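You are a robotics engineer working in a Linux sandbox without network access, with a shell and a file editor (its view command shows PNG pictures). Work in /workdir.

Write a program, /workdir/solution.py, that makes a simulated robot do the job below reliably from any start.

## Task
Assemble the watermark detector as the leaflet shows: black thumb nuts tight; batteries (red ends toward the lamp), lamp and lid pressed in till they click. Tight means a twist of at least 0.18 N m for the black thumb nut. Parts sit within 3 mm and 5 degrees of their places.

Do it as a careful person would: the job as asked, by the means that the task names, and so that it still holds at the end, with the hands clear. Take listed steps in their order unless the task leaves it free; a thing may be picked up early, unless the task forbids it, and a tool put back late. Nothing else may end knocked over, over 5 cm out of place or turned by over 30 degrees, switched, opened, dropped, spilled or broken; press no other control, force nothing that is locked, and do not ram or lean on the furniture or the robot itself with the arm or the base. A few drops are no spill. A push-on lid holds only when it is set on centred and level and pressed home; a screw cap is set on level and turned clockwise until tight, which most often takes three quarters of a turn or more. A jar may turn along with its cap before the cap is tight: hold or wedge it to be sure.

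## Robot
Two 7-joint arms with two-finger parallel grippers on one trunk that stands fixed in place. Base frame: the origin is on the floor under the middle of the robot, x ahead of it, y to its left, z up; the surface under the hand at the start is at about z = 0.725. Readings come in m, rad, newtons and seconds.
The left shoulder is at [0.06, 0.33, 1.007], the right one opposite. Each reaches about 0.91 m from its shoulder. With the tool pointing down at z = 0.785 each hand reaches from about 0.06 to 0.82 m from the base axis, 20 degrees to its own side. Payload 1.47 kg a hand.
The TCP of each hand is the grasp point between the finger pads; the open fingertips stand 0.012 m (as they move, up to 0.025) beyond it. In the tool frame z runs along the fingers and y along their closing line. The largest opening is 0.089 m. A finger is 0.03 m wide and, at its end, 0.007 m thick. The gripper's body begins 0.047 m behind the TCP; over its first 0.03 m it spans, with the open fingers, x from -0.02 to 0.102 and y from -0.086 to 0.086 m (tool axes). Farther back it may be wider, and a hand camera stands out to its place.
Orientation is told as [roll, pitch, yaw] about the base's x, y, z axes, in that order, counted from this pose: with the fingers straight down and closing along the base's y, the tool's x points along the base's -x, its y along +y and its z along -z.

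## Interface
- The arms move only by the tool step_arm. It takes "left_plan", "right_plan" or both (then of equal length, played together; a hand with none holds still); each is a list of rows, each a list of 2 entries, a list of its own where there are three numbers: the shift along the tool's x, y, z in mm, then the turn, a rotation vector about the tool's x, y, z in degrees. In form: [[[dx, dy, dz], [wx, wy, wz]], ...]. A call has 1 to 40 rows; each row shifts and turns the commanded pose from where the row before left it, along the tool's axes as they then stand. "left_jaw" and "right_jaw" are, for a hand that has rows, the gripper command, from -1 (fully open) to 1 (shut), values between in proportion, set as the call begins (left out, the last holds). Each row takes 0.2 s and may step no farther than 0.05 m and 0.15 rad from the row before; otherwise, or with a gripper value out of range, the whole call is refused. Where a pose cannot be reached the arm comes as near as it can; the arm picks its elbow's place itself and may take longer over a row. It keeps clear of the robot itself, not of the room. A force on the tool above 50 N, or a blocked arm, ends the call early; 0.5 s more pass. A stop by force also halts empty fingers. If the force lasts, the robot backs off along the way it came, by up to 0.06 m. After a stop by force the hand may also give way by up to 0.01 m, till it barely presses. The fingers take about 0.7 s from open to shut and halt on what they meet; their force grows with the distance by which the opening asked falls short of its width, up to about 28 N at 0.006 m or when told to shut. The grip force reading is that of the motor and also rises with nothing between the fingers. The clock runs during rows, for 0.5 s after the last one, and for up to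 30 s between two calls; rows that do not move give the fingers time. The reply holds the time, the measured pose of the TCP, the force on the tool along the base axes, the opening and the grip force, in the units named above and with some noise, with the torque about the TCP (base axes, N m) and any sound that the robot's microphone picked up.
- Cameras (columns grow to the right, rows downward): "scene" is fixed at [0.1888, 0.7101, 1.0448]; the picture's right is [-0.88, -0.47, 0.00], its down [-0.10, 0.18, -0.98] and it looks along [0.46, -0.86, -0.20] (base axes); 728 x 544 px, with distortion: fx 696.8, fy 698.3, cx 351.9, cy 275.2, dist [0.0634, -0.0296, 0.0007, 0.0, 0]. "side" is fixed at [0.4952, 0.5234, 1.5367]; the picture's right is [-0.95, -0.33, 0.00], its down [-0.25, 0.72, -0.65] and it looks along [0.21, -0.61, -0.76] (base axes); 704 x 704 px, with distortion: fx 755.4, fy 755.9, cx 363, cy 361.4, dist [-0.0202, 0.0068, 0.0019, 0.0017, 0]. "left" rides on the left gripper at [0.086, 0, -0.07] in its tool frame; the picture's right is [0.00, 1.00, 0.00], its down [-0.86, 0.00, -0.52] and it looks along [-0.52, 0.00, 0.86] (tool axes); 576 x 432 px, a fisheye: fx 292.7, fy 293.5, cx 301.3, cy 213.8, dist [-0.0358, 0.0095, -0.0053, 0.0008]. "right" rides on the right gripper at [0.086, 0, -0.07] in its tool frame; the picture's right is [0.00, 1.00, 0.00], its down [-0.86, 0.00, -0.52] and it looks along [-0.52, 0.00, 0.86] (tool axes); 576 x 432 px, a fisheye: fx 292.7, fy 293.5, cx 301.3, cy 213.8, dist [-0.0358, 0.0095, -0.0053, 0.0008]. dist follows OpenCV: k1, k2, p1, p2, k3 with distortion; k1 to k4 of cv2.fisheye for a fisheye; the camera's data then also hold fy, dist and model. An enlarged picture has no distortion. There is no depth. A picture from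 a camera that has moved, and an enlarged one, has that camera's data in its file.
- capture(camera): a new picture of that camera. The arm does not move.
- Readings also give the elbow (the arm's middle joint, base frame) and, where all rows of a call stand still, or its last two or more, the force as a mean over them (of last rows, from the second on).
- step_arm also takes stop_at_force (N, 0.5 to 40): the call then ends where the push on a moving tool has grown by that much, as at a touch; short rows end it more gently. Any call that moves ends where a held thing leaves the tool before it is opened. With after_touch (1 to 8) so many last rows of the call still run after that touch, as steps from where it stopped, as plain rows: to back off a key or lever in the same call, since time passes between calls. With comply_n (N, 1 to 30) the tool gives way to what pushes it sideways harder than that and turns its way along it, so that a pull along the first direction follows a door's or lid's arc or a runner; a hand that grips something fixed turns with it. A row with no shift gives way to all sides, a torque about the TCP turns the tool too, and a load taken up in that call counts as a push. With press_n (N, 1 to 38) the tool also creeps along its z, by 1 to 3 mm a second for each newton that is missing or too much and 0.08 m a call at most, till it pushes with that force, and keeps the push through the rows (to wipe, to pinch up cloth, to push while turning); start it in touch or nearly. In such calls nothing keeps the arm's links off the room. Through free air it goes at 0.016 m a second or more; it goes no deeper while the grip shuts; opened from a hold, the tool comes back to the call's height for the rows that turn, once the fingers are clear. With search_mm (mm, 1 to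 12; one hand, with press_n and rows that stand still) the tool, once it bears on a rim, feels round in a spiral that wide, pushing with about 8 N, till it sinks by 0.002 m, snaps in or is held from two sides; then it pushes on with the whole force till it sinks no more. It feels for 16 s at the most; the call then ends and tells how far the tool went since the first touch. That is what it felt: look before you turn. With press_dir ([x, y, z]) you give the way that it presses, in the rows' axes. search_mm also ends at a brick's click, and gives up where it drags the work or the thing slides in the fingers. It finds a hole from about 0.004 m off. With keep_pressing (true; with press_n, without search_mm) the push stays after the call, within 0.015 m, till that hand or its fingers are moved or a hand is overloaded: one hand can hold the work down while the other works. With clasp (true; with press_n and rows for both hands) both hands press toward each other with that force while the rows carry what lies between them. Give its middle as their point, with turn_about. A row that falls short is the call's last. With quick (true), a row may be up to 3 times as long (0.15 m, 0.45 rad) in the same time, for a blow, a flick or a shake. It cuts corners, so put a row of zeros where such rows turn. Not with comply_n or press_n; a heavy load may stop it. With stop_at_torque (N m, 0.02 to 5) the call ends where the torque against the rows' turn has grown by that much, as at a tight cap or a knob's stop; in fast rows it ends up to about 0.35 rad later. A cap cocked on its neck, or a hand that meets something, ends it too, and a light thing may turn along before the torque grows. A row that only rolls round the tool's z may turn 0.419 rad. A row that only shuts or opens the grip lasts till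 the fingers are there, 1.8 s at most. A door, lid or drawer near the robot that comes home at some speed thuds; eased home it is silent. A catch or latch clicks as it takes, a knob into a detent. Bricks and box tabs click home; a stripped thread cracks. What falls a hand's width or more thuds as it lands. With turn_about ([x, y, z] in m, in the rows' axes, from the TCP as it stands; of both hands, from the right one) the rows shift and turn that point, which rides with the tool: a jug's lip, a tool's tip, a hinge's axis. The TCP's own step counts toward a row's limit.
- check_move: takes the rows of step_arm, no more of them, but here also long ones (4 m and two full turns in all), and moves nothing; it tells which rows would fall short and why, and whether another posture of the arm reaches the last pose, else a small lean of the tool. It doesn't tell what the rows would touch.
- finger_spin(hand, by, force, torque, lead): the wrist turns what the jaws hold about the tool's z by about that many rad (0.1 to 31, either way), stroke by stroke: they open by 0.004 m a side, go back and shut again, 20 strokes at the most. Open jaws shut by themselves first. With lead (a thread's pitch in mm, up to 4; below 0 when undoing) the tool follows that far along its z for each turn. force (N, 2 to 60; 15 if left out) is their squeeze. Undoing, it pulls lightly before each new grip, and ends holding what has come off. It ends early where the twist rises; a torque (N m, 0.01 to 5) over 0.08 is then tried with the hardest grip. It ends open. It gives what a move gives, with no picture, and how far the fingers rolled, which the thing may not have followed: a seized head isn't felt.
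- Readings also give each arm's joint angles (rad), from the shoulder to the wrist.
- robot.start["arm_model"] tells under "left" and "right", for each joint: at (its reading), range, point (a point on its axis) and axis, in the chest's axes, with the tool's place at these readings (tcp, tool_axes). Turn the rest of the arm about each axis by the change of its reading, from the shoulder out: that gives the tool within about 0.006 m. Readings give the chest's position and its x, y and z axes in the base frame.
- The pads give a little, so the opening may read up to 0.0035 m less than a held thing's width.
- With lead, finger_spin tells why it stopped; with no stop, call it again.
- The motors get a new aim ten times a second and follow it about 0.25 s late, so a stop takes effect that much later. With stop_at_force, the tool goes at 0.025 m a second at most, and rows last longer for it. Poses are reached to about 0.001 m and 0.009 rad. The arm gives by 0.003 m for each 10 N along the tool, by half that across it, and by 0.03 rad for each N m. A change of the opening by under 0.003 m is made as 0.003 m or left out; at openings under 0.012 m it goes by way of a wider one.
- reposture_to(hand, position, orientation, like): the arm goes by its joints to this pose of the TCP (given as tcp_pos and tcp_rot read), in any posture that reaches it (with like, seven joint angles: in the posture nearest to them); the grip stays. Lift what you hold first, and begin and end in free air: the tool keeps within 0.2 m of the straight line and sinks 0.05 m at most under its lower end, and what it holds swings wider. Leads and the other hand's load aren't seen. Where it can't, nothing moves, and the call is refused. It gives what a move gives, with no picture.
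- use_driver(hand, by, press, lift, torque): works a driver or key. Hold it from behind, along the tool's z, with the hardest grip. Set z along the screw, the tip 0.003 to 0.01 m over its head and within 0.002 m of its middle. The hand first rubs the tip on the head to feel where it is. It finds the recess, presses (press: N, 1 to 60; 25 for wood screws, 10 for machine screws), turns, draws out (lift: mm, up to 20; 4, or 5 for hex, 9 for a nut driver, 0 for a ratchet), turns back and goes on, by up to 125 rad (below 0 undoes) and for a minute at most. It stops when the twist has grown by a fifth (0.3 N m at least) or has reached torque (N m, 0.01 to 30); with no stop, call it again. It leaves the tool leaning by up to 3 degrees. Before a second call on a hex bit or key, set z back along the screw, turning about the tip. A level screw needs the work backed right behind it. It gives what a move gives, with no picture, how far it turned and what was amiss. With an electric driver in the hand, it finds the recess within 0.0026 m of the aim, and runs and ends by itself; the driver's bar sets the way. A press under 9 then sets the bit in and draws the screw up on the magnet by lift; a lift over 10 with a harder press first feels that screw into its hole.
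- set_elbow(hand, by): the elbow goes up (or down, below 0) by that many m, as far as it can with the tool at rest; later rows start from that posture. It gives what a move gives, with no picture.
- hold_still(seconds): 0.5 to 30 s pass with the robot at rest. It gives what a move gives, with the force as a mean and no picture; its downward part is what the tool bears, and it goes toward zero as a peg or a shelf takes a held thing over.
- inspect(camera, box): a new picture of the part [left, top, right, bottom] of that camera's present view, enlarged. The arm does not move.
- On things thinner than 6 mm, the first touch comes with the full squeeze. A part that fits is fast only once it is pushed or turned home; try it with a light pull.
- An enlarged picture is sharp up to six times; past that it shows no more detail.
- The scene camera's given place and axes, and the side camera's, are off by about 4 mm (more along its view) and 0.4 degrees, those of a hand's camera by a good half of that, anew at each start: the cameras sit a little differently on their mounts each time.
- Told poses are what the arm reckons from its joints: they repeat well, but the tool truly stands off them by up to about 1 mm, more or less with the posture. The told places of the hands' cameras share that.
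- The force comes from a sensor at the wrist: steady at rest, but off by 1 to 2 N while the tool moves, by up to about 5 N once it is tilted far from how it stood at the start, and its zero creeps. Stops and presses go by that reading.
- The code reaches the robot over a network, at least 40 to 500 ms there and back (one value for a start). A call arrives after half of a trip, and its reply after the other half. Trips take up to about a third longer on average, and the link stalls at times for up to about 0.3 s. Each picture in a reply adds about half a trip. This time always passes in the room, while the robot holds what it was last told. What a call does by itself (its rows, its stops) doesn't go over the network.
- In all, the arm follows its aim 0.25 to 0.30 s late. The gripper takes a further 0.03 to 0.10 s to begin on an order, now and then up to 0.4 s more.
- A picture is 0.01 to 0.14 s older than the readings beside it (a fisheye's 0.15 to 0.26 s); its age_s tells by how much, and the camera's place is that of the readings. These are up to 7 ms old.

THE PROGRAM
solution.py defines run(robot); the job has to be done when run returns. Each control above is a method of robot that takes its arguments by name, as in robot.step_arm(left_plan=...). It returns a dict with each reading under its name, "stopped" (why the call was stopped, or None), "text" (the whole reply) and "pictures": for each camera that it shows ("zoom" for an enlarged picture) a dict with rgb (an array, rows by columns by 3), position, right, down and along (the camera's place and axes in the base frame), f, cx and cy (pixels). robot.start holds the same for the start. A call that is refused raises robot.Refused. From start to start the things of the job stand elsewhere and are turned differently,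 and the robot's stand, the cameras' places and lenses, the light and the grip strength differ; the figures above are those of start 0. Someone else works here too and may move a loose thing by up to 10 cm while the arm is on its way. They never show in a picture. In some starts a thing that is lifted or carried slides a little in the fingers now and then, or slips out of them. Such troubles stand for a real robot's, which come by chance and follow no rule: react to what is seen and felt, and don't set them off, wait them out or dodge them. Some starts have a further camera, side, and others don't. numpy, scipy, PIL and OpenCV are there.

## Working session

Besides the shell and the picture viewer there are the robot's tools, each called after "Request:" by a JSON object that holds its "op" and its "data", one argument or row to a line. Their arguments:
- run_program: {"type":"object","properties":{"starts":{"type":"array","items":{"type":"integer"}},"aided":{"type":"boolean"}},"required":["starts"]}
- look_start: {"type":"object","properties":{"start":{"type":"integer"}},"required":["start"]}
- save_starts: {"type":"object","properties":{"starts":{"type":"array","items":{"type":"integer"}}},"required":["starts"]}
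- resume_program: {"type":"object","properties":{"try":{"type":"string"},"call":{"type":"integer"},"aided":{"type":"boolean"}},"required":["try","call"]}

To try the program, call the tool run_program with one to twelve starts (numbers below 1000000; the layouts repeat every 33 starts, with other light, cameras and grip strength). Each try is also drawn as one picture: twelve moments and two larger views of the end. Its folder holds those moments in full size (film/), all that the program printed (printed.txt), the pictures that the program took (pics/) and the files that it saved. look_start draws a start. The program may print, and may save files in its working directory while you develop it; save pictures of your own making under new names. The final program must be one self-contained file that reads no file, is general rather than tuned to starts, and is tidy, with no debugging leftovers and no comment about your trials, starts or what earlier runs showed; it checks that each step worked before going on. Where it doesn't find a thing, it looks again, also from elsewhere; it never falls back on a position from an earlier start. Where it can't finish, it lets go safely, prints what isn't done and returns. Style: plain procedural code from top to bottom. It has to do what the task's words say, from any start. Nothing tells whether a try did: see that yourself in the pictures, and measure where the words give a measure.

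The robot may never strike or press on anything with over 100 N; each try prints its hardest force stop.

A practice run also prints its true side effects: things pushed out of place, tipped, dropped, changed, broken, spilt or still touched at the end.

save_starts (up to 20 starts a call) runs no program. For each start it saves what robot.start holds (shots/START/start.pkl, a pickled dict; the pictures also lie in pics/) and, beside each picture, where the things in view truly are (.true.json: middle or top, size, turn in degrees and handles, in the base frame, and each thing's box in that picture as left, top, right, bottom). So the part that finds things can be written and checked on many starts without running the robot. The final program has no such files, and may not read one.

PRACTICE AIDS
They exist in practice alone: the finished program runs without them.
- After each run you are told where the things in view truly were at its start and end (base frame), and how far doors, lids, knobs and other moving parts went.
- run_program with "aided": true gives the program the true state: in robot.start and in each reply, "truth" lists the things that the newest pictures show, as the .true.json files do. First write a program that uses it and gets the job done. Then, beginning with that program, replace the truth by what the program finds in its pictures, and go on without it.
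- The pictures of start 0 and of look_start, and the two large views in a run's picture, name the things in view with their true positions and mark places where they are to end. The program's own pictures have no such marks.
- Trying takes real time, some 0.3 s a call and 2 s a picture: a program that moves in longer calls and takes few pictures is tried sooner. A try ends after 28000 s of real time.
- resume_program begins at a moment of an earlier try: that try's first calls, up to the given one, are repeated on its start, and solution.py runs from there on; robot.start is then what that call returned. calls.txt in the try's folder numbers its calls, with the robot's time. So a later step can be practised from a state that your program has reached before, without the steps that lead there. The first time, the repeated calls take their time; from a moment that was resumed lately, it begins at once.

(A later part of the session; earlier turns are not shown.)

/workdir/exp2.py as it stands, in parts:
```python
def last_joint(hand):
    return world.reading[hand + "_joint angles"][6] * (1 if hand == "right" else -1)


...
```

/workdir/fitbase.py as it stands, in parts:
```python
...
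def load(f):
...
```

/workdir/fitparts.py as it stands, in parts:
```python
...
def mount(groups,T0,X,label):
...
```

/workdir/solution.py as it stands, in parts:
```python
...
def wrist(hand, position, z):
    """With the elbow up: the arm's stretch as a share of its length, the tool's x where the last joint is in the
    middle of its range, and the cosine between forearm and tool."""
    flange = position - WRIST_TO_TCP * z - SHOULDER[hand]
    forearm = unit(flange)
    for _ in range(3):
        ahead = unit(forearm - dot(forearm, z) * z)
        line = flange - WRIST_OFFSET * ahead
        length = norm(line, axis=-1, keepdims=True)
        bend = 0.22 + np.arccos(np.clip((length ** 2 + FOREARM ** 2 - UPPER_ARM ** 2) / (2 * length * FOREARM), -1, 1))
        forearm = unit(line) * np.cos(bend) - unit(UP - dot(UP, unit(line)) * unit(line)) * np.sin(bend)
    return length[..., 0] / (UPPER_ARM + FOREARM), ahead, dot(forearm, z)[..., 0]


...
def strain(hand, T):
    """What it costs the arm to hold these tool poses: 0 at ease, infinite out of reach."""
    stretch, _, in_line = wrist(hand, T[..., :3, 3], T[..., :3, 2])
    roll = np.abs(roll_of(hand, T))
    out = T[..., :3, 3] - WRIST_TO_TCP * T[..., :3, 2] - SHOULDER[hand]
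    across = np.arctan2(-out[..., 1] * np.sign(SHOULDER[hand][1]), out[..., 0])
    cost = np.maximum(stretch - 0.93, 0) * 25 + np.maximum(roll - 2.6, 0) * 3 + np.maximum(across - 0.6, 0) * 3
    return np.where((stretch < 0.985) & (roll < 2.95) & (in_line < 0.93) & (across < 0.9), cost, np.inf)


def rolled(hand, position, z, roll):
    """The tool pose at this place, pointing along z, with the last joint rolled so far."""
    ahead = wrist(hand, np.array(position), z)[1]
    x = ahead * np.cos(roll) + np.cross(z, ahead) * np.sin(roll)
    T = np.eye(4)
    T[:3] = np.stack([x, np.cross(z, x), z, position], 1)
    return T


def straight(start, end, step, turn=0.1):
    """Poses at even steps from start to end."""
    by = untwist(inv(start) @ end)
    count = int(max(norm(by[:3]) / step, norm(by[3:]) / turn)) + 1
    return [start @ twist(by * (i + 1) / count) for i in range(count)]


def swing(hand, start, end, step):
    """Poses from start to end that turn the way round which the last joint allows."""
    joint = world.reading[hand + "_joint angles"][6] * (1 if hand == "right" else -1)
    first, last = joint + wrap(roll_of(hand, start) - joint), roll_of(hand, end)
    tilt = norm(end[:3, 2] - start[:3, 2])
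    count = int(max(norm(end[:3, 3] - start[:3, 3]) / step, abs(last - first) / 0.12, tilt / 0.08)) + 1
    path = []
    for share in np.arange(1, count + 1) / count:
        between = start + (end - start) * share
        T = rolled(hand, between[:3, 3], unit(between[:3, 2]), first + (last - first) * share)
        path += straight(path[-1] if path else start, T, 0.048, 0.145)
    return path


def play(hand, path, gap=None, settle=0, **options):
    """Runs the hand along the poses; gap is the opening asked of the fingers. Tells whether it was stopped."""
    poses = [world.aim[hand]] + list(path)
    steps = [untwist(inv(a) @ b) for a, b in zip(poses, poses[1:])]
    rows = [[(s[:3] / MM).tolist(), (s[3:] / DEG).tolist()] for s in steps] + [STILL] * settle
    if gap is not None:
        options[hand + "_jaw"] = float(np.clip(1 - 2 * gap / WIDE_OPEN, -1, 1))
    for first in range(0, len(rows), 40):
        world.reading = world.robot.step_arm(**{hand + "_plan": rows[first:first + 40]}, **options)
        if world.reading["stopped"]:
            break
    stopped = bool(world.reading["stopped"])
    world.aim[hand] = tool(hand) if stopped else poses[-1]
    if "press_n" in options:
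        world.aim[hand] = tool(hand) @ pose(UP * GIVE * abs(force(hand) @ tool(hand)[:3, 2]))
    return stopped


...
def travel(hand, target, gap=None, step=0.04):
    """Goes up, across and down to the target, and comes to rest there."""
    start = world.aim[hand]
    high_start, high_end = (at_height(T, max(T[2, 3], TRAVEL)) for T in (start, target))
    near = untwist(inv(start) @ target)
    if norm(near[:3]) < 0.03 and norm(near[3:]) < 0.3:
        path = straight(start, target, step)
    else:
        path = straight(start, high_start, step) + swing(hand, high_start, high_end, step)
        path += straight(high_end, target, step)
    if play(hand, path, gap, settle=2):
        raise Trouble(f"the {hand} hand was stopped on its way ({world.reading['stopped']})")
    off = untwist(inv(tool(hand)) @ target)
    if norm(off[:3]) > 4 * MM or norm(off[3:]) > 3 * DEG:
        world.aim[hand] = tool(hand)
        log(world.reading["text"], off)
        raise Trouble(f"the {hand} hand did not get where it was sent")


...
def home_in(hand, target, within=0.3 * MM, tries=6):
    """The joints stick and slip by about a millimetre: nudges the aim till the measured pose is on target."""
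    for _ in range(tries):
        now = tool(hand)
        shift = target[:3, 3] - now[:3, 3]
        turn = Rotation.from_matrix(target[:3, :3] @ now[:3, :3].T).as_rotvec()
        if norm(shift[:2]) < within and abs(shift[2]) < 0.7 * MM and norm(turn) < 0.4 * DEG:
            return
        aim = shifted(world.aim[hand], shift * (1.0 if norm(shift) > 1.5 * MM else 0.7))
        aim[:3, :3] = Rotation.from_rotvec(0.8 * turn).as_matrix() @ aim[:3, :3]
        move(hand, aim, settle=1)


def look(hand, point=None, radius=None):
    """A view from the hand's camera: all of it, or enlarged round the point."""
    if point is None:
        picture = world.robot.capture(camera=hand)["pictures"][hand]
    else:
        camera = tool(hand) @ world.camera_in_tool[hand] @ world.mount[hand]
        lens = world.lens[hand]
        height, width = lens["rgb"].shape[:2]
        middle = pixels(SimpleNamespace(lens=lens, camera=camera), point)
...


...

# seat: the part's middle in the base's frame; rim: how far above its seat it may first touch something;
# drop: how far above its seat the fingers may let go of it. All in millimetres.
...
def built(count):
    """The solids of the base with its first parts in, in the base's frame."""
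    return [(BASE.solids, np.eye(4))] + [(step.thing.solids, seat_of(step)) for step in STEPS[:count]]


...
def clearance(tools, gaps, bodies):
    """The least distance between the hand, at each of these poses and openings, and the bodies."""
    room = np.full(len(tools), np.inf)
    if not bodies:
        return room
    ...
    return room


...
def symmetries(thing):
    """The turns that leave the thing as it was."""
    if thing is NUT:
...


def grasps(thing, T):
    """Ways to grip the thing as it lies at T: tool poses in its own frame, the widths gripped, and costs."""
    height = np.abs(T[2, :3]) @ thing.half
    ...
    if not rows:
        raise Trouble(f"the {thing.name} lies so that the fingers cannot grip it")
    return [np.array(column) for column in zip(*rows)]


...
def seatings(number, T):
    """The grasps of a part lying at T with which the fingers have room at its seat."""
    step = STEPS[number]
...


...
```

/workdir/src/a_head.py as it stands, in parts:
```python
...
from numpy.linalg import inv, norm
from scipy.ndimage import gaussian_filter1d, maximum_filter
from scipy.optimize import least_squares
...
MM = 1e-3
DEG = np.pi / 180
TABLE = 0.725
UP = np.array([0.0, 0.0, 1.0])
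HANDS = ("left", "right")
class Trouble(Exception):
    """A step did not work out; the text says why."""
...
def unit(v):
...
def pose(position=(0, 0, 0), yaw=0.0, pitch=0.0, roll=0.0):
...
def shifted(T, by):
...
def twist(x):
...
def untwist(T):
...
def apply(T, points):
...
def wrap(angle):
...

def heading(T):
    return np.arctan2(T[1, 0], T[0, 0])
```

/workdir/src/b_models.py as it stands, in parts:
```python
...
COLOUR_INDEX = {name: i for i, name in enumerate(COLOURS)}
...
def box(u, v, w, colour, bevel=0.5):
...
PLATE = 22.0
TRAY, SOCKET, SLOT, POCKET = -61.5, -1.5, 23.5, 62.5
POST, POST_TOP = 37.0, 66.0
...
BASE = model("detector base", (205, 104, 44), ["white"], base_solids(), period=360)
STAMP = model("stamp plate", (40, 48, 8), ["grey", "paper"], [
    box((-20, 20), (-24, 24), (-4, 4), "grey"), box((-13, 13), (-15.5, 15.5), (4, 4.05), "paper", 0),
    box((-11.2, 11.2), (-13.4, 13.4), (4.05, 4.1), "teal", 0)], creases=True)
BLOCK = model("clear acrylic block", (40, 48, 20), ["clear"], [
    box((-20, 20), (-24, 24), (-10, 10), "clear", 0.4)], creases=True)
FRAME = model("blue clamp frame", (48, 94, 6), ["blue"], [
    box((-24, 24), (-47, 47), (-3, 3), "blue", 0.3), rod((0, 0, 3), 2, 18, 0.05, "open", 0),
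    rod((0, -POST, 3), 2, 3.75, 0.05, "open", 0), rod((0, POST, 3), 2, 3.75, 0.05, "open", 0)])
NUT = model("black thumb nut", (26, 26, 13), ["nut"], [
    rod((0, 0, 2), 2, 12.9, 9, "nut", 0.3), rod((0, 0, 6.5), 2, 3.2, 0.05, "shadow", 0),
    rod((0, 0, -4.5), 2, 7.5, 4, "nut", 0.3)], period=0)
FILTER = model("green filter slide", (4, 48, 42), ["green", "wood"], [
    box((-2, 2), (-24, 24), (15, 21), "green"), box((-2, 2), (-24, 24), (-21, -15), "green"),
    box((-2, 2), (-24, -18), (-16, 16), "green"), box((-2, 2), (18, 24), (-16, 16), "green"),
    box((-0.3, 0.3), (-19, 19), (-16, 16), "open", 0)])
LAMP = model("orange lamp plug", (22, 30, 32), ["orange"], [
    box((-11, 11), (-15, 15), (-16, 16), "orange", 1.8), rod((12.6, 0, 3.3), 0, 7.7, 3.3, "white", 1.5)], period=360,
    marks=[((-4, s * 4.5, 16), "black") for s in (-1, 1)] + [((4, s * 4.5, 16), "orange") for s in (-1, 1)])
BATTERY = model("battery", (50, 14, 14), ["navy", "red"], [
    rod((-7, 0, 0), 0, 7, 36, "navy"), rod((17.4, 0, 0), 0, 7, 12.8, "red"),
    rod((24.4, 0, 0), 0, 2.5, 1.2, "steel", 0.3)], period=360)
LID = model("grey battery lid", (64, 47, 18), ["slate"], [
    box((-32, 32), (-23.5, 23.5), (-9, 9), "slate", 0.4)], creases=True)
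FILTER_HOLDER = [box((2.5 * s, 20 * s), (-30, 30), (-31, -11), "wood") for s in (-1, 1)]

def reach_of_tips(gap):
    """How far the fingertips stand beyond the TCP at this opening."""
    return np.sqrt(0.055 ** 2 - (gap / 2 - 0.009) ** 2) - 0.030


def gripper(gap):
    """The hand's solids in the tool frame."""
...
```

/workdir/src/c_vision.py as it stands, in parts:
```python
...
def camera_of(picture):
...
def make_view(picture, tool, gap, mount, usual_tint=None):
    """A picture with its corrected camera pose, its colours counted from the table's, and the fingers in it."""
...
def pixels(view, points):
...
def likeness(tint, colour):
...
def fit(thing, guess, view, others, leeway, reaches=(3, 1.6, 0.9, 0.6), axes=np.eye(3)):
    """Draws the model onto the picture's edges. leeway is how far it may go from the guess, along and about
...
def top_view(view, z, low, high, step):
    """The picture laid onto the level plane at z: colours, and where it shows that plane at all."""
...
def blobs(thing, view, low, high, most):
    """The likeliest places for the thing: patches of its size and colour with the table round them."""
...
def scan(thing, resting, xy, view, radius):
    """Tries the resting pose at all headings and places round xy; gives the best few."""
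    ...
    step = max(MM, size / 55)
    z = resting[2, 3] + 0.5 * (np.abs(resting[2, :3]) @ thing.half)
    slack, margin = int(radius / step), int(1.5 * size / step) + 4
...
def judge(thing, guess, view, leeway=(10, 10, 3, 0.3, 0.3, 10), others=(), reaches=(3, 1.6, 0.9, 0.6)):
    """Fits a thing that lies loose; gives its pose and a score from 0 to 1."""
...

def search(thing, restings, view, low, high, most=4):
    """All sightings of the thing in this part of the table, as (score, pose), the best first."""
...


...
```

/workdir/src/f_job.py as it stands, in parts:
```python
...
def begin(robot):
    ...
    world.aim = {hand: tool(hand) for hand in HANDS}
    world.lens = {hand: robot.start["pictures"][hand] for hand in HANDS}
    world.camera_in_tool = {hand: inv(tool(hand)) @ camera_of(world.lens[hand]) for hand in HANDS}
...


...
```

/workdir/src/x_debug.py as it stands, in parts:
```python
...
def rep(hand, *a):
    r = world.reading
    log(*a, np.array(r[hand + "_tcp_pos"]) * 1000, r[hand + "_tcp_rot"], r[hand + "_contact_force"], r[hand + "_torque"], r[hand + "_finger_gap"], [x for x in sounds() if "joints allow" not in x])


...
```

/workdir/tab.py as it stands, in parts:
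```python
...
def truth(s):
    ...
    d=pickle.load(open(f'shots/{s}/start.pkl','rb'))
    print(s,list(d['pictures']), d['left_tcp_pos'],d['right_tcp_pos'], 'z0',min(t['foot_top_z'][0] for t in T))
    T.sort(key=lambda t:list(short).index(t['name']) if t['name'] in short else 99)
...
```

```bash
cd /workdir && cp -r src src_ctx2 && python3 - <<'E'
s=open('src/a_head.py').read()
s=s.replace("from scipy.ndimage import gaussian_filter1d, maximum_filter","from scipy.ndimage import (binary_opening, distance_transform_edt, gaussian_filter1d, grey_closing, label,\n                           maximum_filter, minimum_filter1d)")
s=s.replace('''def heading(T):
    return np.arctan2(T[1, 0], T[0, 0])
''','''def heading(T):
    return np.arctan2(T[1, 0], T[0, 0])


def at_height(T, z):
    return shifted(T, UP * (z - T[2, 3]))


def dot(a, b):
    return (a * b).sum(-1, keepdims=True)
''')
open('src/a_head.py','w').write(s)

s=open('src/b_models.py').read()
s=s.replace('''

def reach_of_tips''','''STANDS = {FRAME.name: [box((-34, 34), (-31, 31), (-15, -3), "wood")], FILTER.name: FILTER_HOLDER,
          BATTERY.name: [box((-18, 18), (-27, 27), (-11, -3), "wood")]}


def lying(height, pitch=0, roll=0):
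    return pose((0, 0, TABLE + height * MM), 0, pitch * DEG, roll * DEG)


# The ways in which each thing may lie, the usual one first.
RESTINGS = {
    BASE.name: [lying(0)], STAMP.name: [lying(4)], BLOCK.name: [lying(10)], FRAME.name: [lying(15), lying(3)],
    NUT.name: [lying(6.5)], FILTER.name: [lying(31), lying(21)], LAMP.name: [lying(16)],
    BATTERY.name: [lying(11), lying(7)], LID.name: [lying(9)],
}


def half_height(thing, T):
    return np.abs(T[2, :3]) @ thing.half


def reach_of_tips''')
open('src/b_models.py','w').write(s)

s=open('src/c_vision.py').read()
s=s[:s.index('def search(')].rstrip()+'\n\n\n'
s=s.replace('0.5 * (np.abs(resting[2, :3]) @ thing.half)','0.5 * half_height(thing, resting)')
open('src/c_vision.py','w').write(s)
E
cat > src/d_motion.py <<'E'
# ---------------------------------------------------------------- moving

world = SimpleNamespace()
FINGERS_DOWN = np.diag([-1.0, 1.0, -1.0, 1.0])
SHOULDER = {"left": np.array([0.06, 0.33, 1.007]), "right": np.array([0.06, -0.33, 1.007])}
UPPER_ARM, FOREARM, WRIST_OFFSET, WRIST_TO_TCP = 0.2977, 0.3512, 0.076, 0.247
WIDE_OPEN = 0.089
TRAVEL = TABLE + 0.15
STILL = [[0.0, 0.0, 0.0], [0.0, 0.0, 0.0]]
MAP_LOW, MAP_HIGH, MAP_STEP = np.array([0.25, -0.8]), np.array([1.1, 0.65]), 5 * MM
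LEAFLET_TOP, LEAFLET_LEAN = TABLE + 0.28, 0.36
HULL = np.array([(x, y * s, z) for s in (-1, 1) for x, y, z in (
    (-15, 55, 20), (15, 55, 20), (0, 20, 25), (0, 90, -50), (-27, 52, -47), (27, 52, -47), (112, 22, -62),
    (112, 22, -104), (70, 22, -62), (-56, 20, -80), (-48, 52, -140), (48, 52, -140))]) * MM


def tool(hand):
    roll, pitch, yaw = world.reading[hand + "_tcp_rot"]
    return pose(world.reading[hand + "_tcp_pos"], yaw, pitch, roll) @ FINGERS_DOWN


def opening(hand):
    return world.reading[hand + "_finger_gap"]


def last_joint(hand):
    """The wrist's roll, counted the way that tightens a nut."""
    return world.reading[hand + "_joint angles"][6] * (1 if hand == "right" else -1)


def wrist(hand, position, z):
    """With the elbow up: the arm's stretch as a share of its length, the tool's x where the last joint is in the
    middle of its range, and the cosine between forearm and tool."""
    flange = position - WRIST_TO_TCP * z - SHOULDER[hand]
    forearm = unit(flange)
    for _ in range(3):
        ahead = unit(forearm - dot(forearm, z) * z)
        line = flange - WRIST_OFFSET * ahead
        length = norm(line, axis=-1, keepdims=True)
        bend = 0.22 + np.arccos(np.clip((length ** 2 + FOREARM ** 2 - UPPER_ARM ** 2) / (2 * length * FOREARM), -1, 1))
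        forearm = unit(line) * np.cos(bend) - unit(UP - dot(UP, unit(line)) * unit(line)) * np.sin(bend)
    return length[..., 0] / (UPPER_ARM + FOREARM), ahead, dot(forearm, z)[..., 0]


def roll_of(hand, T):
    ahead = wrist(hand, T[..., :3, 3], T[..., :3, 2])[1]
    return np.arctan2(-dot(ahead, T[..., :3, 1]), dot(ahead, T[..., :3, 0]))[..., 0]


def rolled(hand, position, z, roll):
    """The tool pose at this place, pointing along z, with the last joint rolled so far."""
    ahead = wrist(hand, np.array(position), z)[1]
    x = ahead * np.cos(roll) + np.cross(z, ahead) * np.sin(roll)
    T = np.eye(4)
    T[:3] = np.stack([x, np.cross(z, x), z, position], 1)
    return T


def leaflet_room(tools):
    """How far the hand stays in front of the leaflets at these tool poses."""
    points = HULL @ tools[..., :3, :3].swapaxes(-1, -2) + tools[..., None, :3, 3]
    column = np.clip(((points[..., 1] - MAP_LOW[1]) / MAP_STEP).astype(int), 0, len(world.leaflets) - 1)
    room = world.leaflets[column] + LEAFLET_LEAN * (points[..., 2] - TABLE) - points[..., 0]
    return np.maximum(room, points[..., 2] - LEAFLET_TOP).min(-1)


def crowding(room, least):
    return np.where(room > least, np.exp(-np.maximum(room - least, 0) / (1.5 * least)), np.inf)


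def strain(hand, T):
    """What it costs the arm to hold these tool poses: 0 at ease, infinite out of reach."""
    stretch, ahead, in_line = wrist(hand, T[..., :3, 3], T[..., :3, 2])
    roll = np.arccos(np.clip(dot(ahead, T[..., :3, 0])[..., 0], -1, 1))
    out = T[..., :3, 3] - WRIST_TO_TCP * T[..., :3, 2] - SHOULDER[hand]
    across = np.arctan2(-out[..., 1] * np.sign(SHOULDER[hand][1]), out[..., 0])
    cost = np.maximum(stretch - 0.93, 0) * 25 + np.maximum(roll - 2.4, 0) * 3 + np.maximum(across - 0.6, 0) * 3
    return np.where((stretch < 0.985) & (roll < 2.85) & (in_line < 0.93) & (across < 0.9), cost, np.inf)


def straight(start, end, step, turn=0.1):
    """Poses at even steps from start to end."""
    by = untwist(inv(start) @ end)
    count = int(max(norm(by[:3]) / step, norm(by[3:]) / turn)) + 1
    return [start @ twist(by * (i + 1) / count) for i in range(count)]


def swing(hand, start, end, step):
    """Poses from start to end that turn the way round which the last joint allows."""
    first, last = last_joint(hand) + wrap(roll_of(hand, start) - last_joint(hand)), roll_of(hand, end)
    tilt = norm(end[:3, 2] - start[:3, 2])
    count = int(max(norm(end[:3, 3] - start[:3, 3]) / step, abs(last - first) / 0.12, tilt / 0.08)) + 1
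    path = []
    for share in np.arange(1, count + 1) / count:
        between = start + (end - start) * share
        T = rolled(hand, between[:3, 3], unit(between[:3, 2]), first + (last - first) * share)
        path += straight(path[-1] if path else start, T, 0.048, 0.145)
    return path


def play(hand, path, gap=None, settle=0, **options):
    """Runs the hand along the poses; gap is the opening asked of the fingers. Tells whether it was stopped."""
    poses = [world.aim[hand]] + list(path)
    steps = [untwist(inv(a) @ b) for a, b in zip(poses, poses[1:])]
    rows = [[(s[:3] / MM).tolist(), (s[3:] / DEG).tolist()] for s in steps] + [STILL] * settle
    if gap is not None:
        options[hand + "_jaw"] = float(np.clip(1 - 2 * gap / WIDE_OPEN, -1, 1))
    for first in range(0, len(rows), 40):
        try:
            world.reading = world.robot.step_arm(**{hand + "_plan": rows[first:first + 40]}, **options)
        except world.robot.Refused as refusal:
            raise Trouble(f"a move was refused ({refusal})")
        world.heard += [line for line in world.reading["text"].splitlines() if line.startswith("heard")]
        if world.reading["stopped"]:
            world.aim[hand] = tool(hand)
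            return True
    world.aim[hand] = poses[-1]
    return False


def move(hand, target, step=0.03, **options):
    return play(hand, straight(world.aim[hand], target, step), **options)


def glide(hand, path, gap=None):
    """Runs through free air, where nothing should stop the hand, and comes to rest."""
    if play(hand, path, gap, settle=2):
        raise Trouble(f"the {hand} hand was stopped on its way ({world.reading['stopped']})")
    if norm(world.aim[hand][:3, 3] - tool(hand)[:3, 3]) > 2 * MM:
        world.aim[hand] = tool(hand)


def rise(hand, height, gap=None):
    glide(hand, straight(world.aim[hand], shifted(world.aim[hand], UP * height), 0.012), gap)


def route(hand, target, step=0.04):
    """Up, across and down to the target; drawn back toward the robot where a leaflet is in the way."""
    start = world.aim[hand]
    near = untwist(inv(start) @ target)
    if norm(near[:2]) < 0.015 and norm(near[3:]) < 0.2:
        return straight(start, target, step / 2)
    first, last = (at_height(T, max(T[2, 3], TRAVEL)) for T in (start, target))
    for back in (0, 0.06, 0.12, 0.2):
        a, b = (shifted(T, (-np.clip(T[0, 3] - 0.5, 0, back), 0, 0)) for T in (first, last))
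        across = swing(hand, a, b, step)
        if leaflet_room(np.array(across)).min() > 15 * MM:
            break
    if back:
        across = straight(first, a, step) + across + straight(b, last, step)
    return straight(start, first, step) + across + straight(last, target, step / 2)


def travel(hand, target, gap=None):
    for _ in range(2):
        glide(hand, route(hand, target), gap)
        off = untwist(inv(tool(hand)) @ target)
        if norm(off[:3]) < 4 * MM and norm(off[3:]) < 3 * DEG:
            return
        world.aim[hand] = tool(hand)
    raise Trouble(f"the {hand} hand did not get where it was sent")


def park(hand):
    place = np.array([0.36, 0.44 * np.sign(SHOULDER[hand][1]), TABLE + 0.27])
    if norm(world.aim[hand][:3, 3] - place) > 0.02:
        glide(hand, route(hand, rolled(hand, place, -UP, np.clip(last_joint(hand), -2, 2))))


def use(hand):
    park("right" if hand == "left" else "left")
    world.active = hand


def home_in(hand, target, within=0.3 * MM, tries=6):
    """The joints stick and slip by about a millimetre: nudges the aim till the measured pose is on target."""
    for _ in range(tries):
        now = tool(hand)
        shift = target[:3, 3] - now[:3, 3]
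        turn = Rotation.from_matrix(target[:3, :3] @ now[:3, :3].T).as_rotvec()
        if norm(shift[:2]) < within and abs(shift[2]) < 0.7 * MM and norm(turn) < 0.4 * DEG:
            return
        aim = shifted(world.aim[hand], shift * (1.0 if norm(shift) > 1.5 * MM else 0.7))
        aim[:3, :3] = Rotation.from_rotvec(0.8 * turn).as_matrix() @ aim[:3, :3]
        if move(hand, aim, 0.005, settle=1, stop_at_force=12):
            return


def lower(hand, by, force=5, step=0.002):
    """Goes straight down till it meets something; tells whether it did."""
    return move(hand, shifted(world.aim[hand], -UP * by), step, stop_at_force=force, settle=1)


def look(hand, point=None, radius=None):
    """A view from the hand's camera: all of it, or enlarged round the point."""
    if point is None:
        picture = world.robot.capture(camera=hand)["pictures"][hand]
    else:
        camera = tool(hand) @ world.camera_in_tool[hand] @ world.mount[hand]
        lens = world.lens[hand]
        height, width = lens["rgb"].shape[:2]
        middle = pixels(SimpleNamespace(lens=lens, camera=camera), point)
        half = int(np.clip(lens["f"] * np.arctan2(radius, norm(point - camera[:3, 3])), 48, 170))
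        u, v = (int(np.clip(m, half, size - half)) for m, size in zip(middle, (width, height)))
        picture = world.robot.inspect(camera=hand, box=[u - half, v - half, u + half, v + half])["pictures"]["zoom"]
    return make_view(picture, tool(hand), opening(hand), world.mount[hand], world.tint[hand])


def viewpoint(hand, point, distance, roll, tilt):
    """The tool pose, tilted away from the shoulder, from which the camera looks straight at the point."""
    z = unit((point - SHOULDER[hand]) * [1, 1, 0]) * np.sin(tilt) - UP * np.cos(tilt)
    T = rolled(hand, point - 0.1 * z, z, roll)
    return shifted(T, point - apply(T @ world.camera_in_tool[hand], UP * distance))


def viewpoints(hand, point, distance):
    """The poses from which the hand can look at the point, in the order of their roll."""
    for tilt in np.array([0, 12, 24]) * DEG:
        poses = np.array([viewpoint(hand, point, distance, roll, tilt) for roll in np.arange(-2.6, 2.61, 0.2)])
        poses = poses[(strain(hand, poses) < 1.2) & (leaflet_room(poses) > 0.02) & (poses[:, 2, 3] > TABLE + 0.11)]
        if len(poses) > 14:
            break
    return poses


E
cat > src/e_plan.py <<'E'
# ---------------------------------------------------------------- planning

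# seat: the part's middle in the base's frame; rim: how far above its seat it may first touch something;
# rest: how far above its seat it stays until it is pressed or screwed home. All in millimetres.
Step = namedtuple("Step", "thing seat rim rest clicks")
STEPS = [
    Step(STAMP, (POCKET, 0, PLATE + 4), 16, 0, False),
    Step(BLOCK, (POCKET, 0, PLATE + 18), 8, 0, False),
    Step(FRAME, (POCKET, 0, PLATE + 31), 16, 0, False),
    Step(NUT, (POCKET, -POST, PLATE + 40.5), 10, 6, False),
    Step(NUT, (POCKET, POST, PLATE + 40.5), 10, 6, False),
    Step(FILTER, (SLOT, 0, PLATE + 21), 16, 0, False),
    Step(LAMP, (SOCKET, 0, PLATE + 16), 6, 1.3, True),
    Step(BATTERY, (TRAY, -9.5, PLATE + 7), 9, 4.6, True),
    Step(BATTERY, (TRAY, 9.5, PLATE + 7), 9, 4.6, True),
    Step(LID, (TRAY, 0, PLATE + 9), 14, 2, True),
]
TILTS = np.array([0, 15, -15, 30, -30, 45, 60]) * DEG
PAD = np.array([(x, 0, -z) for x in np.linspace(-15, 15, 16) for z in range(38)]) * MM
CAMERA_AND_WRIST = [box((70, 112), (-22, 22), (-104, -62), "finger"), box((27, 90), (-9, 9), (-150, -85), "finger"),
                    box((-48, 48), (-52, 52), (-300, -130), "finger")]
# Where the fingers can take hold of the base: how far along it, the width there, and the height of their tips.
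HANDLES = [(33, 54.8, PLATE + 5), (SOCKET, 36.8, PLATE + 1.8), (TRAY - 8, 40, PLATE + 1.8)]
DETOUR, SLIDE = 3.0, 2.0


def seat_of(step):
    return pose(np.array(step.seat) * MM)


def built(count):
    """The solids of the base with its first parts in, in the base's frame."""
    return [(BASE.solids, np.eye(4))] + [(step.thing.solids, seat_of(step)) for step in STEPS[:count]]


def assembly(count):
    return [(solids, world.base @ T) for solids, T in built(count)]


def surroundings(part=None):
    """What stands on the table apart from the base, this part and its stand."""
    return [(other.thing.solids, other.pose) for other in world.loose if other is not part] + [
        stand for stand in world.stands if part is None or norm(stand[1][:2, 3] - part.pose[:2, 3]) > 15 * MM]


def clearance(tools, gaps, bodies):
    """The least distance between the hand, at each of these poses and openings, and the bodies."""
    room = np.full(len(tools), np.inf)
    near = [(s, T) for solids, T in bodies for s in solids if len(tools)
            and norm(tools[:, :2, 3] - apply(T, s.centre)[:2], axis=1).min() < 0.17 + norm(s.half)]
    if not near:
        return room
    centres = np.array([apply(T, s.centre) for s, T in near])
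    frames, halves = np.array([T[:3, :3] for _, T in near]), np.array([s.half for s, _ in near])
    gaps = np.broadcast_to(np.round(gaps, 4), room.shape)
    for gap in np.unique(gaps):
        hand = gripper(min(gap, WIDE_OPEN)) + CAMERA_AND_WRIST
        middle, half = np.array([s.centre for s in hand]).T, np.array([s.half for s in hand]).T
        chosen = np.flatnonzero(gaps == gap)
        for some in np.array_split(chosen, 1 + len(chosen) * len(centres) // 4000):
            R, p = tools[some, None, :3, :3], tools[some, None, :3, 3]
            theirs = frames.swapaxes(-1, -2) @ R
            mine = np.broadcast_to(np.eye(3), theirs.shape)
            crossed = np.cross(mine[..., None, :], theirs[..., None, :, :]).reshape(theirs.shape[:2] + (9, 3))
            axes = np.concatenate([mine, theirs, unit(crossed)], 2)
            apart = axes @ ((centres - p)[..., None, :] @ R).swapaxes(-1, -2) - axes @ middle
            extent = np.abs(axes @ theirs.swapaxes(-1, -2)) @ halves[..., None] + np.abs(axes) @ half
            room[some] = (np.abs(apart) - extent).max(2).min((1, 2))
    return room


def footprint(bodies):
    """The map's cells that lie under the bodies."""
    grid = np.zeros(world.bare.shape, np.uint8)
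    for solids, T in bodies:
        for s in solids:
            corners = apply(T, s.centre + s.half * np.array(list(product((-1, 1), repeat=3))))[:, :2]
            cells = np.round((corners - MAP_LOW) / MAP_STEP)[:, ::-1].astype(np.int32)
            cv2.fillConvexPoly(grid, cv2.convexHull(cells), 1)
    return grid > 0


def room_map(bodies):
    """For each cell of the map, the distance to the bodies, to anything unknown and to the table's edge."""
    in_front = MAP_LOW[0] + np.arange(len(world.bare))[:, None] * MAP_STEP < world.leaflets
    return distance_transform_edt((world.bare | world.covered) & in_front & ~footprint(bodies)) * MAP_STEP


def room_at(room, points):
    cells = np.clip(np.round((points[..., :2] - MAP_LOW) / MAP_STEP).astype(int), 0, np.array(room.shape) - 1)
    return room[cells[..., 0], cells[..., 1]]


def symmetries(thing):
    """The turns that leave the thing as it was."""
    if thing is NUT:
        return [pose(yaw=a) for a in np.arange(0, 360, 30) * DEG]
    if thing is BATTERY:
        return [pose(roll=a) for a in np.arange(-90, 91, 15) * DEG]
    return [pose(yaw=yaw, roll=roll) for yaw in ([0] if thing is LAMP else [0, np.pi])
            for roll in ([0, np.pi] if thing in (BLOCK, FRAME, FILTER) else [0])]


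def grasps(thing, T):
    """Ways to grip the thing as it lies at T: tool poses in its own frame, the widths gripped, and costs."""
    height = half_height(thing, T)
    axes = {LAMP.name: (1, 2), BATTERY.name: (0,)}.get(thing.name, range(3))
    lines = [(np.arctan2(T[1, k], T[0, k]) + turn, 2 * thing.half[k], k) for k in axes for turn in (0, np.pi)
             if abs(T[2, k]) < 0.3 and thing.half[k] < 35 * MM]
    if thing is NUT and abs(T[2, 2]) > 0.9:
        lines = [(heading(T) + turn, 2 * thing.half[0], 0) for turn in np.arange(0, 360, 30) * DEG]
    depths = [d * MM for d in (13, 10, 6.5, 3) if d * MM < T[2, 3] + height - TABLE - 0.9 * MM][:2]
    rows = []
    for (line, width, k), tilt, depth, aside in product(lines, TILTS, depths, (0, -6, 6) if thing is BATTERY else [0]):
        hand = pose(yaw=line - np.pi / 2, pitch=tilt) @ FINGERS_DOWN
        pad = apply(hand, PAD + UP * reach_of_tips(width))
        lift = height - depth - pad[:, 2].min()
        middle = pad[pad[:, 2] + lift < height].mean(0)
        hand[:3, 3] = T[:3, 3] + [-middle[0], -middle[1], lift] + aside * MM * unit(hand[:3, 0] * [1, 1, 0])
        wanted = 10 * MM if thing in (NUT, BATTERY) else depths[0]
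        cost = (tilt / 0.6) ** 2 + abs(depth - wanted) * 60 + abs(aside) * 0.03 + (thing is FILTER and k > 0)
        rows.append((inv(T) @ hand, width, cost))
    if not rows:
        raise Trouble(f"the {thing.name} lies so that the fingers cannot grip it")
    return SimpleNamespace(**dict(zip(("grip", "width", "cost"), map(np.array, zip(*rows)))))


def letting_go(width):
    return np.maximum(width + 6 * MM, 14 * MM)


def lean_cost(tools):
    """The fingers have to close level, and neither the camera nor the wrist may come down to the table."""
    tilt = np.arcsin(np.clip(tools[..., 2, 0], -1, 1))
    fine = (np.abs(tools[..., 2, 1]) < 0.1) & (tools[..., 2, 2] < 0) & (tilt > -33 * DEG) & (tilt < 63 * DEG)
    return np.where(fine, (tilt / 0.6) ** 2, np.inf)


def seatings(number, T):
    """The grasps of a part lying at T with which the fingers have room at its seat."""
    step = STEPS[number]
    key = (number, tuple(np.round(T[2, :3], 1)), round((T[2, 3] - TABLE) / MM))
    if key not in world.seatings:
        ways = grasps(step.thing, T)
        seats = seat_of(step) @ np.array(symmetries(step.thing))
        tools = seats[:, None] @ ways.grip
        lean = lean_cost(tools)
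        i, j = np.nonzero(lean < (0.01 if step.thing is NUT else np.inf))
        raised = pose(UP * (step.rest + (step.thing is BATTERY) * 1.8) * MM) @ tools[i, j]
        room = clearance(raised, letting_go(ways.width[j]), built(number))
        cost = ways.cost[j] + lean[i, j] + crowding(room, 0.8 * MM)
        i, j, cost = (x[np.isfinite(cost)] for x in (i, j, cost))
        world.seatings[key] = SimpleNamespace(grip=ways.grip[j], width=ways.width[j], seat=seats[i], cost=cost)
    return world.seatings[key]


def effort(tools):
    """For each hand, the cost of working at these tool poses and of coming down to them."""
    high = tools.copy()
    high[..., 2, 3] = TRAVEL
    crowded = crowding(leaflet_room(tools), 8 * MM)
    return np.array([(strain(hand, tools) + strain(hand, high)) / 2 + crowded for hand in HANDS])


def picking_costs(T, ways, bodies):
    grips, index = np.unique(np.round(ways.grip, 6), axis=0, return_inverse=True)
    widths = np.zeros(len(grips))
    widths[index.ravel()] = ways.width
    return (effort(T @ grips) + crowding(clearance(T @ grips, widths + 12 * MM, bodies), 2 * MM))[:, index.ravel()]


def seating_costs(number, ways, base):
    """A nut is turned all the way round, so the hand needs room at every roll."""
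    tools = base @ ways.seat @ ways.grip
    cost = ways.cost + effort(tools)
    if STEPS[number].thing is NUT:
        cost += crowding(leaflet_room(tools).min(-1, keepdims=True, initial=1), 8 * MM)
    return cost


def cheapest(costs, ways, **more):
    """The best of the ways by its costs for each hand; the hand that is at work already is slightly preferred."""
    costs = costs + np.array([[0.2 * (hand != world.active)] for hand in HANDS])
    if not np.isfinite(costs).any():
        return None
    h, k = np.unravel_index(costs.argmin(), costs.shape)
    return SimpleNamespace(**{**{name: values[k] for name, values in vars(ways).items()}, **more,
                              "hand": HANDS[h], "cost": costs[h, k]})


def direct_way(number, part, T):
    """How one hand can take the part from T to its seat; None if none can."""
    ways = seatings(number, T)
    if not len(ways.cost):
        return None
    costs = picking_costs(T, ways, surroundings(part) + assembly(number)) + seating_costs(number, ways, world.base)
    return cheapest(costs, ways, part=part, goal=None)


def free_spots(part):
    """Places on the table where the part can be set down, those near the base and with much room first."""
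    room = room_map(surroundings(part) + world.stands + assembly(0))
    spots = MAP_LOW + np.argwhere(room > norm(part.thing.half[:2]) + 15 * MM) * MAP_STEP
    middle = (world.base[:2, 3] + [0.45, 0]) / 2
    costs = norm(spots - middle, axis=1) - 2 * np.minimum(room_at(room, spots), 0.075)
    chosen = []
    for spot in spots[np.argsort(costs)[:3000]]:
        if len(chosen) < 10 and all(norm(spot - other) > 0.05 for other in chosen):
            chosen.append(spot)
    if not chosen:
        raise Trouble(f"there is no free place for the {part.thing.name}")
    return chosen


def on_table(thing, T):
    return at_height(T, TABLE + half_height(thing, T))


def detour(number, part):
    """How one hand can set the part down where a hand can take it on to its seat; None if there is no such way."""
    first = grasps(part.thing, part.pose)
    bodies = surroundings(part) + assembly(number)
    picking = first.cost + picking_costs(part.pose, first, bodies)
    resting = on_table(part.thing, shifted(part.pose, -part.pose[:3, 3]))
    goals = np.array([pose(np.r_[spot, 0], yaw) @ resting
                      for spot in free_spots(part) for yaw in np.arange(0, 360, 20) * DEG])
    onward = seatings(number, resting)
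    seating = seating_costs(number, onward, world.base)
    rough = (picking[:, None] + effort(goals[:, None] @ first.grip)).min((0, 2))
    rough += (seating[:, None] + effort(goals[:, None] @ onward.grip)).min((0, 2), initial=np.inf)
    rough += np.arange(len(goals)) * 0.002
    tips = (resting @ first.grip)[:, 2] @ np.array([[x, 0, 0.025, 1] for x in (-0.015, 0.015)]).T
    picking += np.where(tips.min(1) > TABLE - 2 * MM, 0, np.inf)
    ways = []
    for goal in goals[[k for k in np.argsort(rough)[:8] if np.isfinite(rough[k])]]:
        way = cheapest(picking + picking_costs(goal, first, bodies), first, part=part, goal=goal)
        rest = way and direct_way(number, part, goal)
        if rest:
            way.cost += rest.cost + DETOUR
            ways.append(way)
    return min(ways, key=lambda way: way.cost, default=None)


def choose(number):
    """The best way to go on with this step."""
    parts = [part for part in world.loose if part.thing is STEPS[number].thing]
    ways = [way for way in (direct_way(number, part, part.pose) for part in parts) if way]
    if min((way.cost for way in ways), default=np.inf) > DETOUR + 1:
        ways += [way for way in (detour(number, part) for part in parts) if way]
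    return min(ways, key=lambda way: way.cost, default=None)


def outlook(number, bases):
    """What the steps from this one on would cost with the base at each of these places."""
    total, parts = np.zeros(len(bases)), list(world.loose)
    for n, step in list(enumerate(STEPS))[number:]:
        k = next((k for k, part in enumerate(parts) if part.thing is step.thing), None)
        part = None if k is None else parts.pop(k)
        T = part.pose if part else RESTINGS[step.thing.name][0]
        ways, possible = seatings(n, T), np.isfinite(total)
        if not len(ways.cost):
            continue
        picking = np.minimum(picking_costs(T, ways, surroundings(part)), DETOUR * (1 + (step.thing is FILTER)))
        total[possible] += (seating_costs(n, ways, bases[possible, None]) + picking[:, None]).min((0, 2))
    return total


def between(start, end, share):
    return pose(start[:3, 3] + (end[:3, 3] - start[:3, 3]) * share,
                heading(start) + wrap(heading(end) - heading(start)) * share)


def handles(number):
    """The grasps of the base, in its own frame, with room for the fingers."""
    rows = []
    for (along, width, low), side, tilt in product(HANDLES, (0, np.pi), TILTS[:5]):
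        hand = pose(yaw=side, pitch=tilt) @ FINGERS_DOWN
        pad = apply(hand, PAD + UP * reach_of_tips(width * MM))
        lowest = pad[pad[:, 2] < pad[:, 2].min() + 5 * MM]
        hand[:3, 3] = along * MM - lowest[:, 0].mean(), 0, low * MM - lowest[:, 2].min()
        rows.append((hand, width * MM, (tilt / 0.6) ** 2 + 0.5 * (low < PLATE + 3)))
    grip, width, cost = map(np.array, zip(*rows))
    cost += np.where(clearance(grip, width + 10 * MM, built(number)) > 0.5 * MM, 0, np.inf)
    return SimpleNamespace(grip=grip, width=width, cost=cost)


def better_place(number):
    """How to slide the base to where the remaining steps go better; None if it is best left where it is."""
    present = outlook(number, world.base[None])[0]
    if present < 2 * SLIDE + 0.5 * (len(STEPS) - number):
        return None
    offsets = np.array(list(product(np.arange(-0.16, 0.01, 0.02), np.arange(-0.12, 0.13, 0.02),
                                    np.arange(-90, 91, 15) * DEG)))
    goals = np.array([pose(world.base[:3, 3] + [x, y, 0], heading(world.base) + turn) for x, y, turn in offsets])
    paths = np.array([[between(world.base, goal, share) for share in np.linspace(0, 1, 13)] for goal in goals])
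    rim = BASE.edges[(BASE.edges[:, 14] == 0) & (BASE.edges[:, 2] < 3 * MM)][::4, :3] * [1.02, 1.04, 0]
    room = room_at(room_map(surroundings()), rim @ paths[..., :3, :3].swapaxes(-1, -2) + paths[..., None, :3, 3]).min(2)
    clear = room.min(1) >= min(15 * MM, room[0, 0])
    goals, paths, offsets, room = (x[clear] for x in (goals, paths, offsets, room))
    ways = handles(number)
    tools = paths[:, ::2, None] @ ways.grip
    sliding = ways.cost + effort(tools).max(2)
    sliding[np.array([np.abs(np.diff(roll_of(hand, tools), axis=1)).max(1) > 2 for hand in HANDS])] = np.inf
    costs = SLIDE + 15 * norm(offsets[:, :2], axis=1) + np.abs(offsets[:, 2]) + 0.5 * sliding.min((0, 2))
    costs += 40 * np.maximum(0.04 - room[:, -1], 0)
    some = np.flatnonzero(np.isfinite(costs))
    totals = np.full(len(goals), np.inf)
    totals[some] = costs[some] + outlook(number, goals[some])
    for k in np.argsort(totals)[:10]:
        crowded = clearance(tools[k].reshape(-1, 4, 4), np.tile(ways.width, 7) + 10 * MM, surroundings())
        way = cheapest(sliding[:, k] + crowding(crowded.reshape(7, -1).min(0), 4 * MM), ways, goal=goals[k])
        if way and totals[k] < present:
            return way
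    return None


E
cat > src/f_find.py <<'E'
# ---------------------------------------------------------------- finding

OVERVIEW = [("left", 0.46, 0.2), ("left", 0.66, 0.16), ("right", 0.66, -0.22), ("right", 0.46, -0.26)]
CLOSER_LOOKS = [("right", 0.45, -0.42), ("right", 0.7, -0.42), ("right", 0.7, -0.18), ("right", 0.45, -0.12),
                ("left", 0.45, 0.08), ("left", 0.7, 0.06), ("left", 0.72, 0.3), ("left", 0.45, 0.3)]
SURE = 0.45


def begin(robot):
    world.robot, world.reading, world.heard = robot, robot.start, []
    world.aim = {hand: tool(hand) for hand in HANDS}
    world.lens = {hand: robot.start["pictures"][hand] for hand in HANDS}
    world.camera_in_tool = {hand: inv(tool(hand)) @ camera_of(world.lens[hand]) for hand in HANDS}
    world.mount = {hand: np.eye(4) for hand in HANDS}
    world.base, world.held, world.active = None, None, HANDS[0]
    world.seatings, world.stands, world.loose, world.tint, world.last_seen = {}, [], [], {}, None
    world.bare, world.paper, world.covered = np.zeros((3, *np.round((MAP_HIGH - MAP_LOW) / MAP_STEP).astype(int)), bool)
    for hand in HANDS:
        view = make_view(world.lens[hand], tool(hand), opening(hand), np.eye(4))
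        world.tint[hand] = view.table
        note_table(view)


def note_table(view):
    """Adds the view to the map of the bare table; the leaflets stand where that ends at white paper."""
    tint, shown = top_view(view, TABLE, MAP_LOW, MAP_HIGH - MAP_STEP / 2, MAP_STEP)
    world.bare |= binary_opening(shown & (likeness(tint, COLOUR_INDEX["table"]) > 0.3))
    world.paper |= shown & (likeness(tint, COLOUR_INDEX["white"]) > 0.3)
    patches = label(binary_opening(world.bare, iterations=2))[0]
    table = patches == np.bincount(patches.ravel(), patches.ravel() > 0).argmax()
    ends = grey_closing(np.where(table.any(0), len(table) - table[::-1].argmax(0), 0), 45, mode="nearest")
    papery = np.array([world.paper[end:end + 14, j].sum() > 2 and end > 0 for j, end in enumerate(ends)])
    papery = binary_opening(grey_closing(papery, 9), np.ones(9))
    world.leaflets = minimum_filter1d(np.where(papery, MAP_LOW[0] + (ends - 1) * MAP_STEP, 9.0), 7)


def missing(number):
    """The things, needed from this step on, whose place is not known."""
    things = [BASE] * (world.base is None) + [step.thing for step in STEPS[number:]]
    for part in world.loose:
        things.pop(next(k for k, thing in enumerate(things) if thing is part.thing))
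    return things


def is_among(thing, things):
    return any(thing is other for other in things)


def recognise(thing, xy, view):
    """The best fit of the thing, lying in any of its ways, near xy: its pose and score."""
    fits = [judge(thing, guess, view, (10, 10, 1.5, 0.3, 0.3, 10)) + (resting,) for resting in RESTINGS[thing.name]
            for guess in scan(thing, resting, xy, view, 12 * MM + 0.3 * thing.half.max())]
    if not fits:
        return None, 0.0
    T, score, resting = max(fits, key=lambda f: f[1] - abs(f[0][2, 3] - f[2][2, 3]) * 10)
    return pose((T[0, 3], T[1, 3], 0), heading(T @ inv(resting))) @ resting, score


def remember(thing, T):
    bodies = [(thing.solids, T)]
    if thing is BASE:
        world.base = T
    else:
        world.loose.append(SimpleNamespace(thing=thing, pose=T))
    if thing.name in STANDS and np.allclose(T[2], RESTINGS[thing.name][0][2]):
        bodies.append((STANDS[thing.name], T))
        world.stands.append(bodies[-1])
    world.covered |= maximum_filter(footprint(bodies), 11 if thing is BASE else 7)


def look_for(number, hand, x, y, height, tilt=31 * DEG):
    """Looks down on this part of the table for whatever is missing; each likely patch gets an enlarged picture."""
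    use(hand)
    target = viewpoint(hand, np.array([x, y, TABLE]), height, 0.0, tilt)
    while (strain(hand, target) > 1 or leaflet_room(target) < 0.02) and target[0, 3] > 0.35:
        target = shifted(target, (-0.02, 0, 0))
    travel(hand, target, WIDE_OPEN)
    view = look(hand)
    note_table(view)
    low, high = np.maximum(np.array([x, y]) - height, MAP_LOW), np.minimum(np.array([x, y]) + height, MAP_HIGH)
    for thing in {thing.name: thing for thing in missing(number)}.values():
        for xy in blobs(thing, view, low, high, 4):
            taken = [part.pose[:2, 3] for part in world.loose]
            taken += [] if world.base is None else [T[:2, 3] for _, T in assembly(number)[1:]]
            if not is_among(thing, missing(number)) or any(norm(xy - other) < 15 * MM for other in taken):
                continue
            T, score = recognise(thing, xy, look(hand, np.r_[xy, TABLE + 15 * MM], norm(thing.half) + 25 * MM))
            if score > SURE and all(norm(T[:2, 3] - other) > 13 * MM for other in taken):
                remember(thing, T)


def find(number, things):
    """Looks where something was last seen, then all over the table, until these things are found."""
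    places = [place + (0.38,) for place in OVERVIEW] + [place + (0.28, 10 * DEG) for place in CLOSER_LOOKS]
    if world.last_seen is not None:
        x, y = world.last_seen[:2]
        places.sort(key=lambda place: (place[3] < 0.3, np.hypot(place[1] - x, place[2] - y)))
        hand = "left" if y > 0 else "right"
        places = [(hand, x + 0.02, y, 0.28), (hand, x, y, 0.28, 0.0)] + places
    for place in places:
        if any(is_among(thing, missing(number)) for thing in things):
            look_for(number, *place)
    lacking = [thing.name for thing in things if is_among(thing, missing(number))]
    if lacking:
        raise Trouble("found no " + " and no ".join(lacking))


def fit_base(view, others):
    """Brings the base's pose up to date from a view of it."""
    guess = pose((world.base[0, 3], world.base[1, 3], TABLE), heading(world.base))
    T, share = fit(BASE, guess, view, others, (3, 3, 1, 0.03, 0.03, 2))
    if share < 0.6:
        T, share = max((T, share), fit(BASE, guess, view, others, (10, 10, 1, 0.03, 0.03, 6), (9, 6, 3, 1.6, 0.9, 0.6)),
                       key=lambda f: f[1])
    if share < 0.35:
        world.last_seen, world.base = world.base[:3, 3], None
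        raise Trouble("the base is not where it was")
    world.base = T


def calibrate(hand):
    """Finds how the camera truly sits on the hand, from views of the base from several sides."""
    middle = apply(world.base, UP * PLATE * MM)
    targets = viewpoints(hand, middle, 0.24)
    if len(targets) < 8:
        return
    use(hand)
    sights = []
    for target in targets[np.linspace(0, len(targets) - 1, 4).astype(int)][::1 if last_joint(hand) < 0 else -1]:
        travel(hand, target, WIDE_OPEN)
        view = look(hand, middle, 0.11)
        T, share = fit(BASE, world.base, view, [], (10, 10, 10, 3, 3, 3), (6, 3, 1.6, 0.9, 0.6, 0.6))
        if share > 0.5:
            sights.append((view.told, inv(view.camera) @ T))
    if len(sights) < 4:
        world.last_seen, world.base = middle, None
        raise Trouble("the base is not where it was")

    def misses(x):
        base, scale = pose((x[6], x[7], TABLE), x[8]), np.repeat([0.4 * MM, 0.003], 3)
        rows = [untwist(inv(base) @ told @ twist(x[:6]) @ seen) / scale for told, seen in sights]
        return np.concatenate(rows + [x[:6] / np.repeat([4 * MM, 0.005], 3)])

    x = least_squares(misses, np.r_[np.zeros(6), world.base[:2, 3], heading(world.base)], loss="soft_l1", x_scale=MM).x
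    world.mount[hand], world.base = twist(x[:6]), pose((x[6], x[7], TABLE), x[8])


E
rm src/f_job.py
cat > t2.py <<'E'
import sys,pickle,time,glob
exec(''.join(open(f).read() for f in sorted(glob.glob('/workdir/src/[a-f]_*.py'))))
from tab import truth
ALL={t.name:t for t in (BASE,STAMP,BLOCK,FRAME,NUT,FILTER,LAMP,BATTERY,LID)}
def setup(s):
    d=pickle.load(open(f'shots/{s}/start.pkl','rb')); cache=getattr(world,'seatings',{}); begin(SimpleNamespace(start=d)); world.seatings=cache
    for f in glob.glob(f'runs/020_start{s+33}/survey.pkl'):
        for v in pickle.load(open(f,'rb')): note_table(make_view(v['pic'],v['tool'],0.0888,np.eye(4),v['tint']))
    for t in truth(s):
        if t['name'] in ALL: remember(ALL[t['name']],pose((*t['centre'][:2],0),t['yaw']*DEG)@RESTINGS[t['name']][0])
def picture():
    im=np.stack([world.bare*120,(room_map(surroundings()+assembly(0))>0)*200,world.paper*150],-1).astype(np.uint8)
    for j,x in enumerate(world.leaflets):
        if x<1.09: im[int((x-MAP_LOW[0])/MAP_STEP),j]=255
    im[footprint(assembly(0))]=(255,0,255)
    return im[::-1,::-1]
if __name__=='__main__':
  ims=[]
  for s in map(int,sys.argv[1:]):
    setup(s); t0=time.time(); o=f'{s} {outlook(0,world.base[None])[0]:.1f}'
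    for _ in range(2):
        w=better_place(0)
        if not w: break
        o+=f' SLIDE {w.hand[0]}{w.cost:.1f} {np.round((w.goal-world.base)[:2,3]*1000)} {wrap(heading(w.goal)-heading(world.base))/DEG:.0f}'; world.base=w.goal
    ims.append(picture()); o+=f' {time.time()-t0:.0f}s'
    for n,step in enumerate(STEPS):
        w=choose(n)
        o+=' '+step.thing.name.split()[-1][:2]+':'+('--' if w is None else f'{w.hand[0] if w.goal is None else w.hand[0].upper()}{w.cost:.1f}')
        if w: world.loose[:]=[p for p in world.loose if p is not w.part]
    print(o,f'{time.time()-t0:.0f}s',flush=True)
  print([len(v.cost) for v in world.seatings.values()])
  while len(ims)%6: ims.append(ims[0]*0)
  cv2.imwrite('/tmp/m.png',np.vstack([np.hstack(ims[i:i+6]) for i in range(0,len(ims),6)]))
E
python3 t2.py 0 1 2 3 4 5
```

```text
0 inf SLIDE r0.7 [-80.   0.] 30 4s pl:r0.6 bl:r0.6 fr:r0.3 nu:l0.1 nu:r0.2 sl:l1.2 pl:l0.1 ba:l1.0 ba:l1.0 li:l0.4 4s
1 inf SLIDE r0.4 [-40.  20.] -15 8s pl:r0.5 bl:r0.4 fr:r0.2 nu:R3.6 nu:-- sl:l1.4 pl:l0.4 ba:l0.2 ba:l0.3 li:l0.0 10s
2 8.4 0s pl:l0.4 bl:l0.9 fr:r1.0 nu:r1.1 nu:r1.1 sl:l1.4 pl:l0.1 ba:l0.7 ba:l1.9 li:l0.4 0s
3 4.1 0s pl:r0.7 bl:r0.6 fr:r0.4 nu:l0.5 nu:r0.2 sl:l1.2 pl:l0.0 ba:l0.3 ba:l0.5 li:l0.4 0s
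4 6.0 0s pl:r0.5 bl:r0.4 fr:r0.2 nu:r0.6 nu:R3.6 sl:l1.0 pl:l0.0 ba:l0.3 ba:l0.6 li:l0.0 1s
5 2.9 0s pl:r0.5 bl:r0.4 fr:r0.3 nu:r0.2 nu:r0.2 sl:l1.1 pl:l0.2 ba:l0.2 ba:l0.3 li:l0.3 0s
[16, 56, 56, 288, 288, 98, 23, 179, 179, 50, 288, 288]
```

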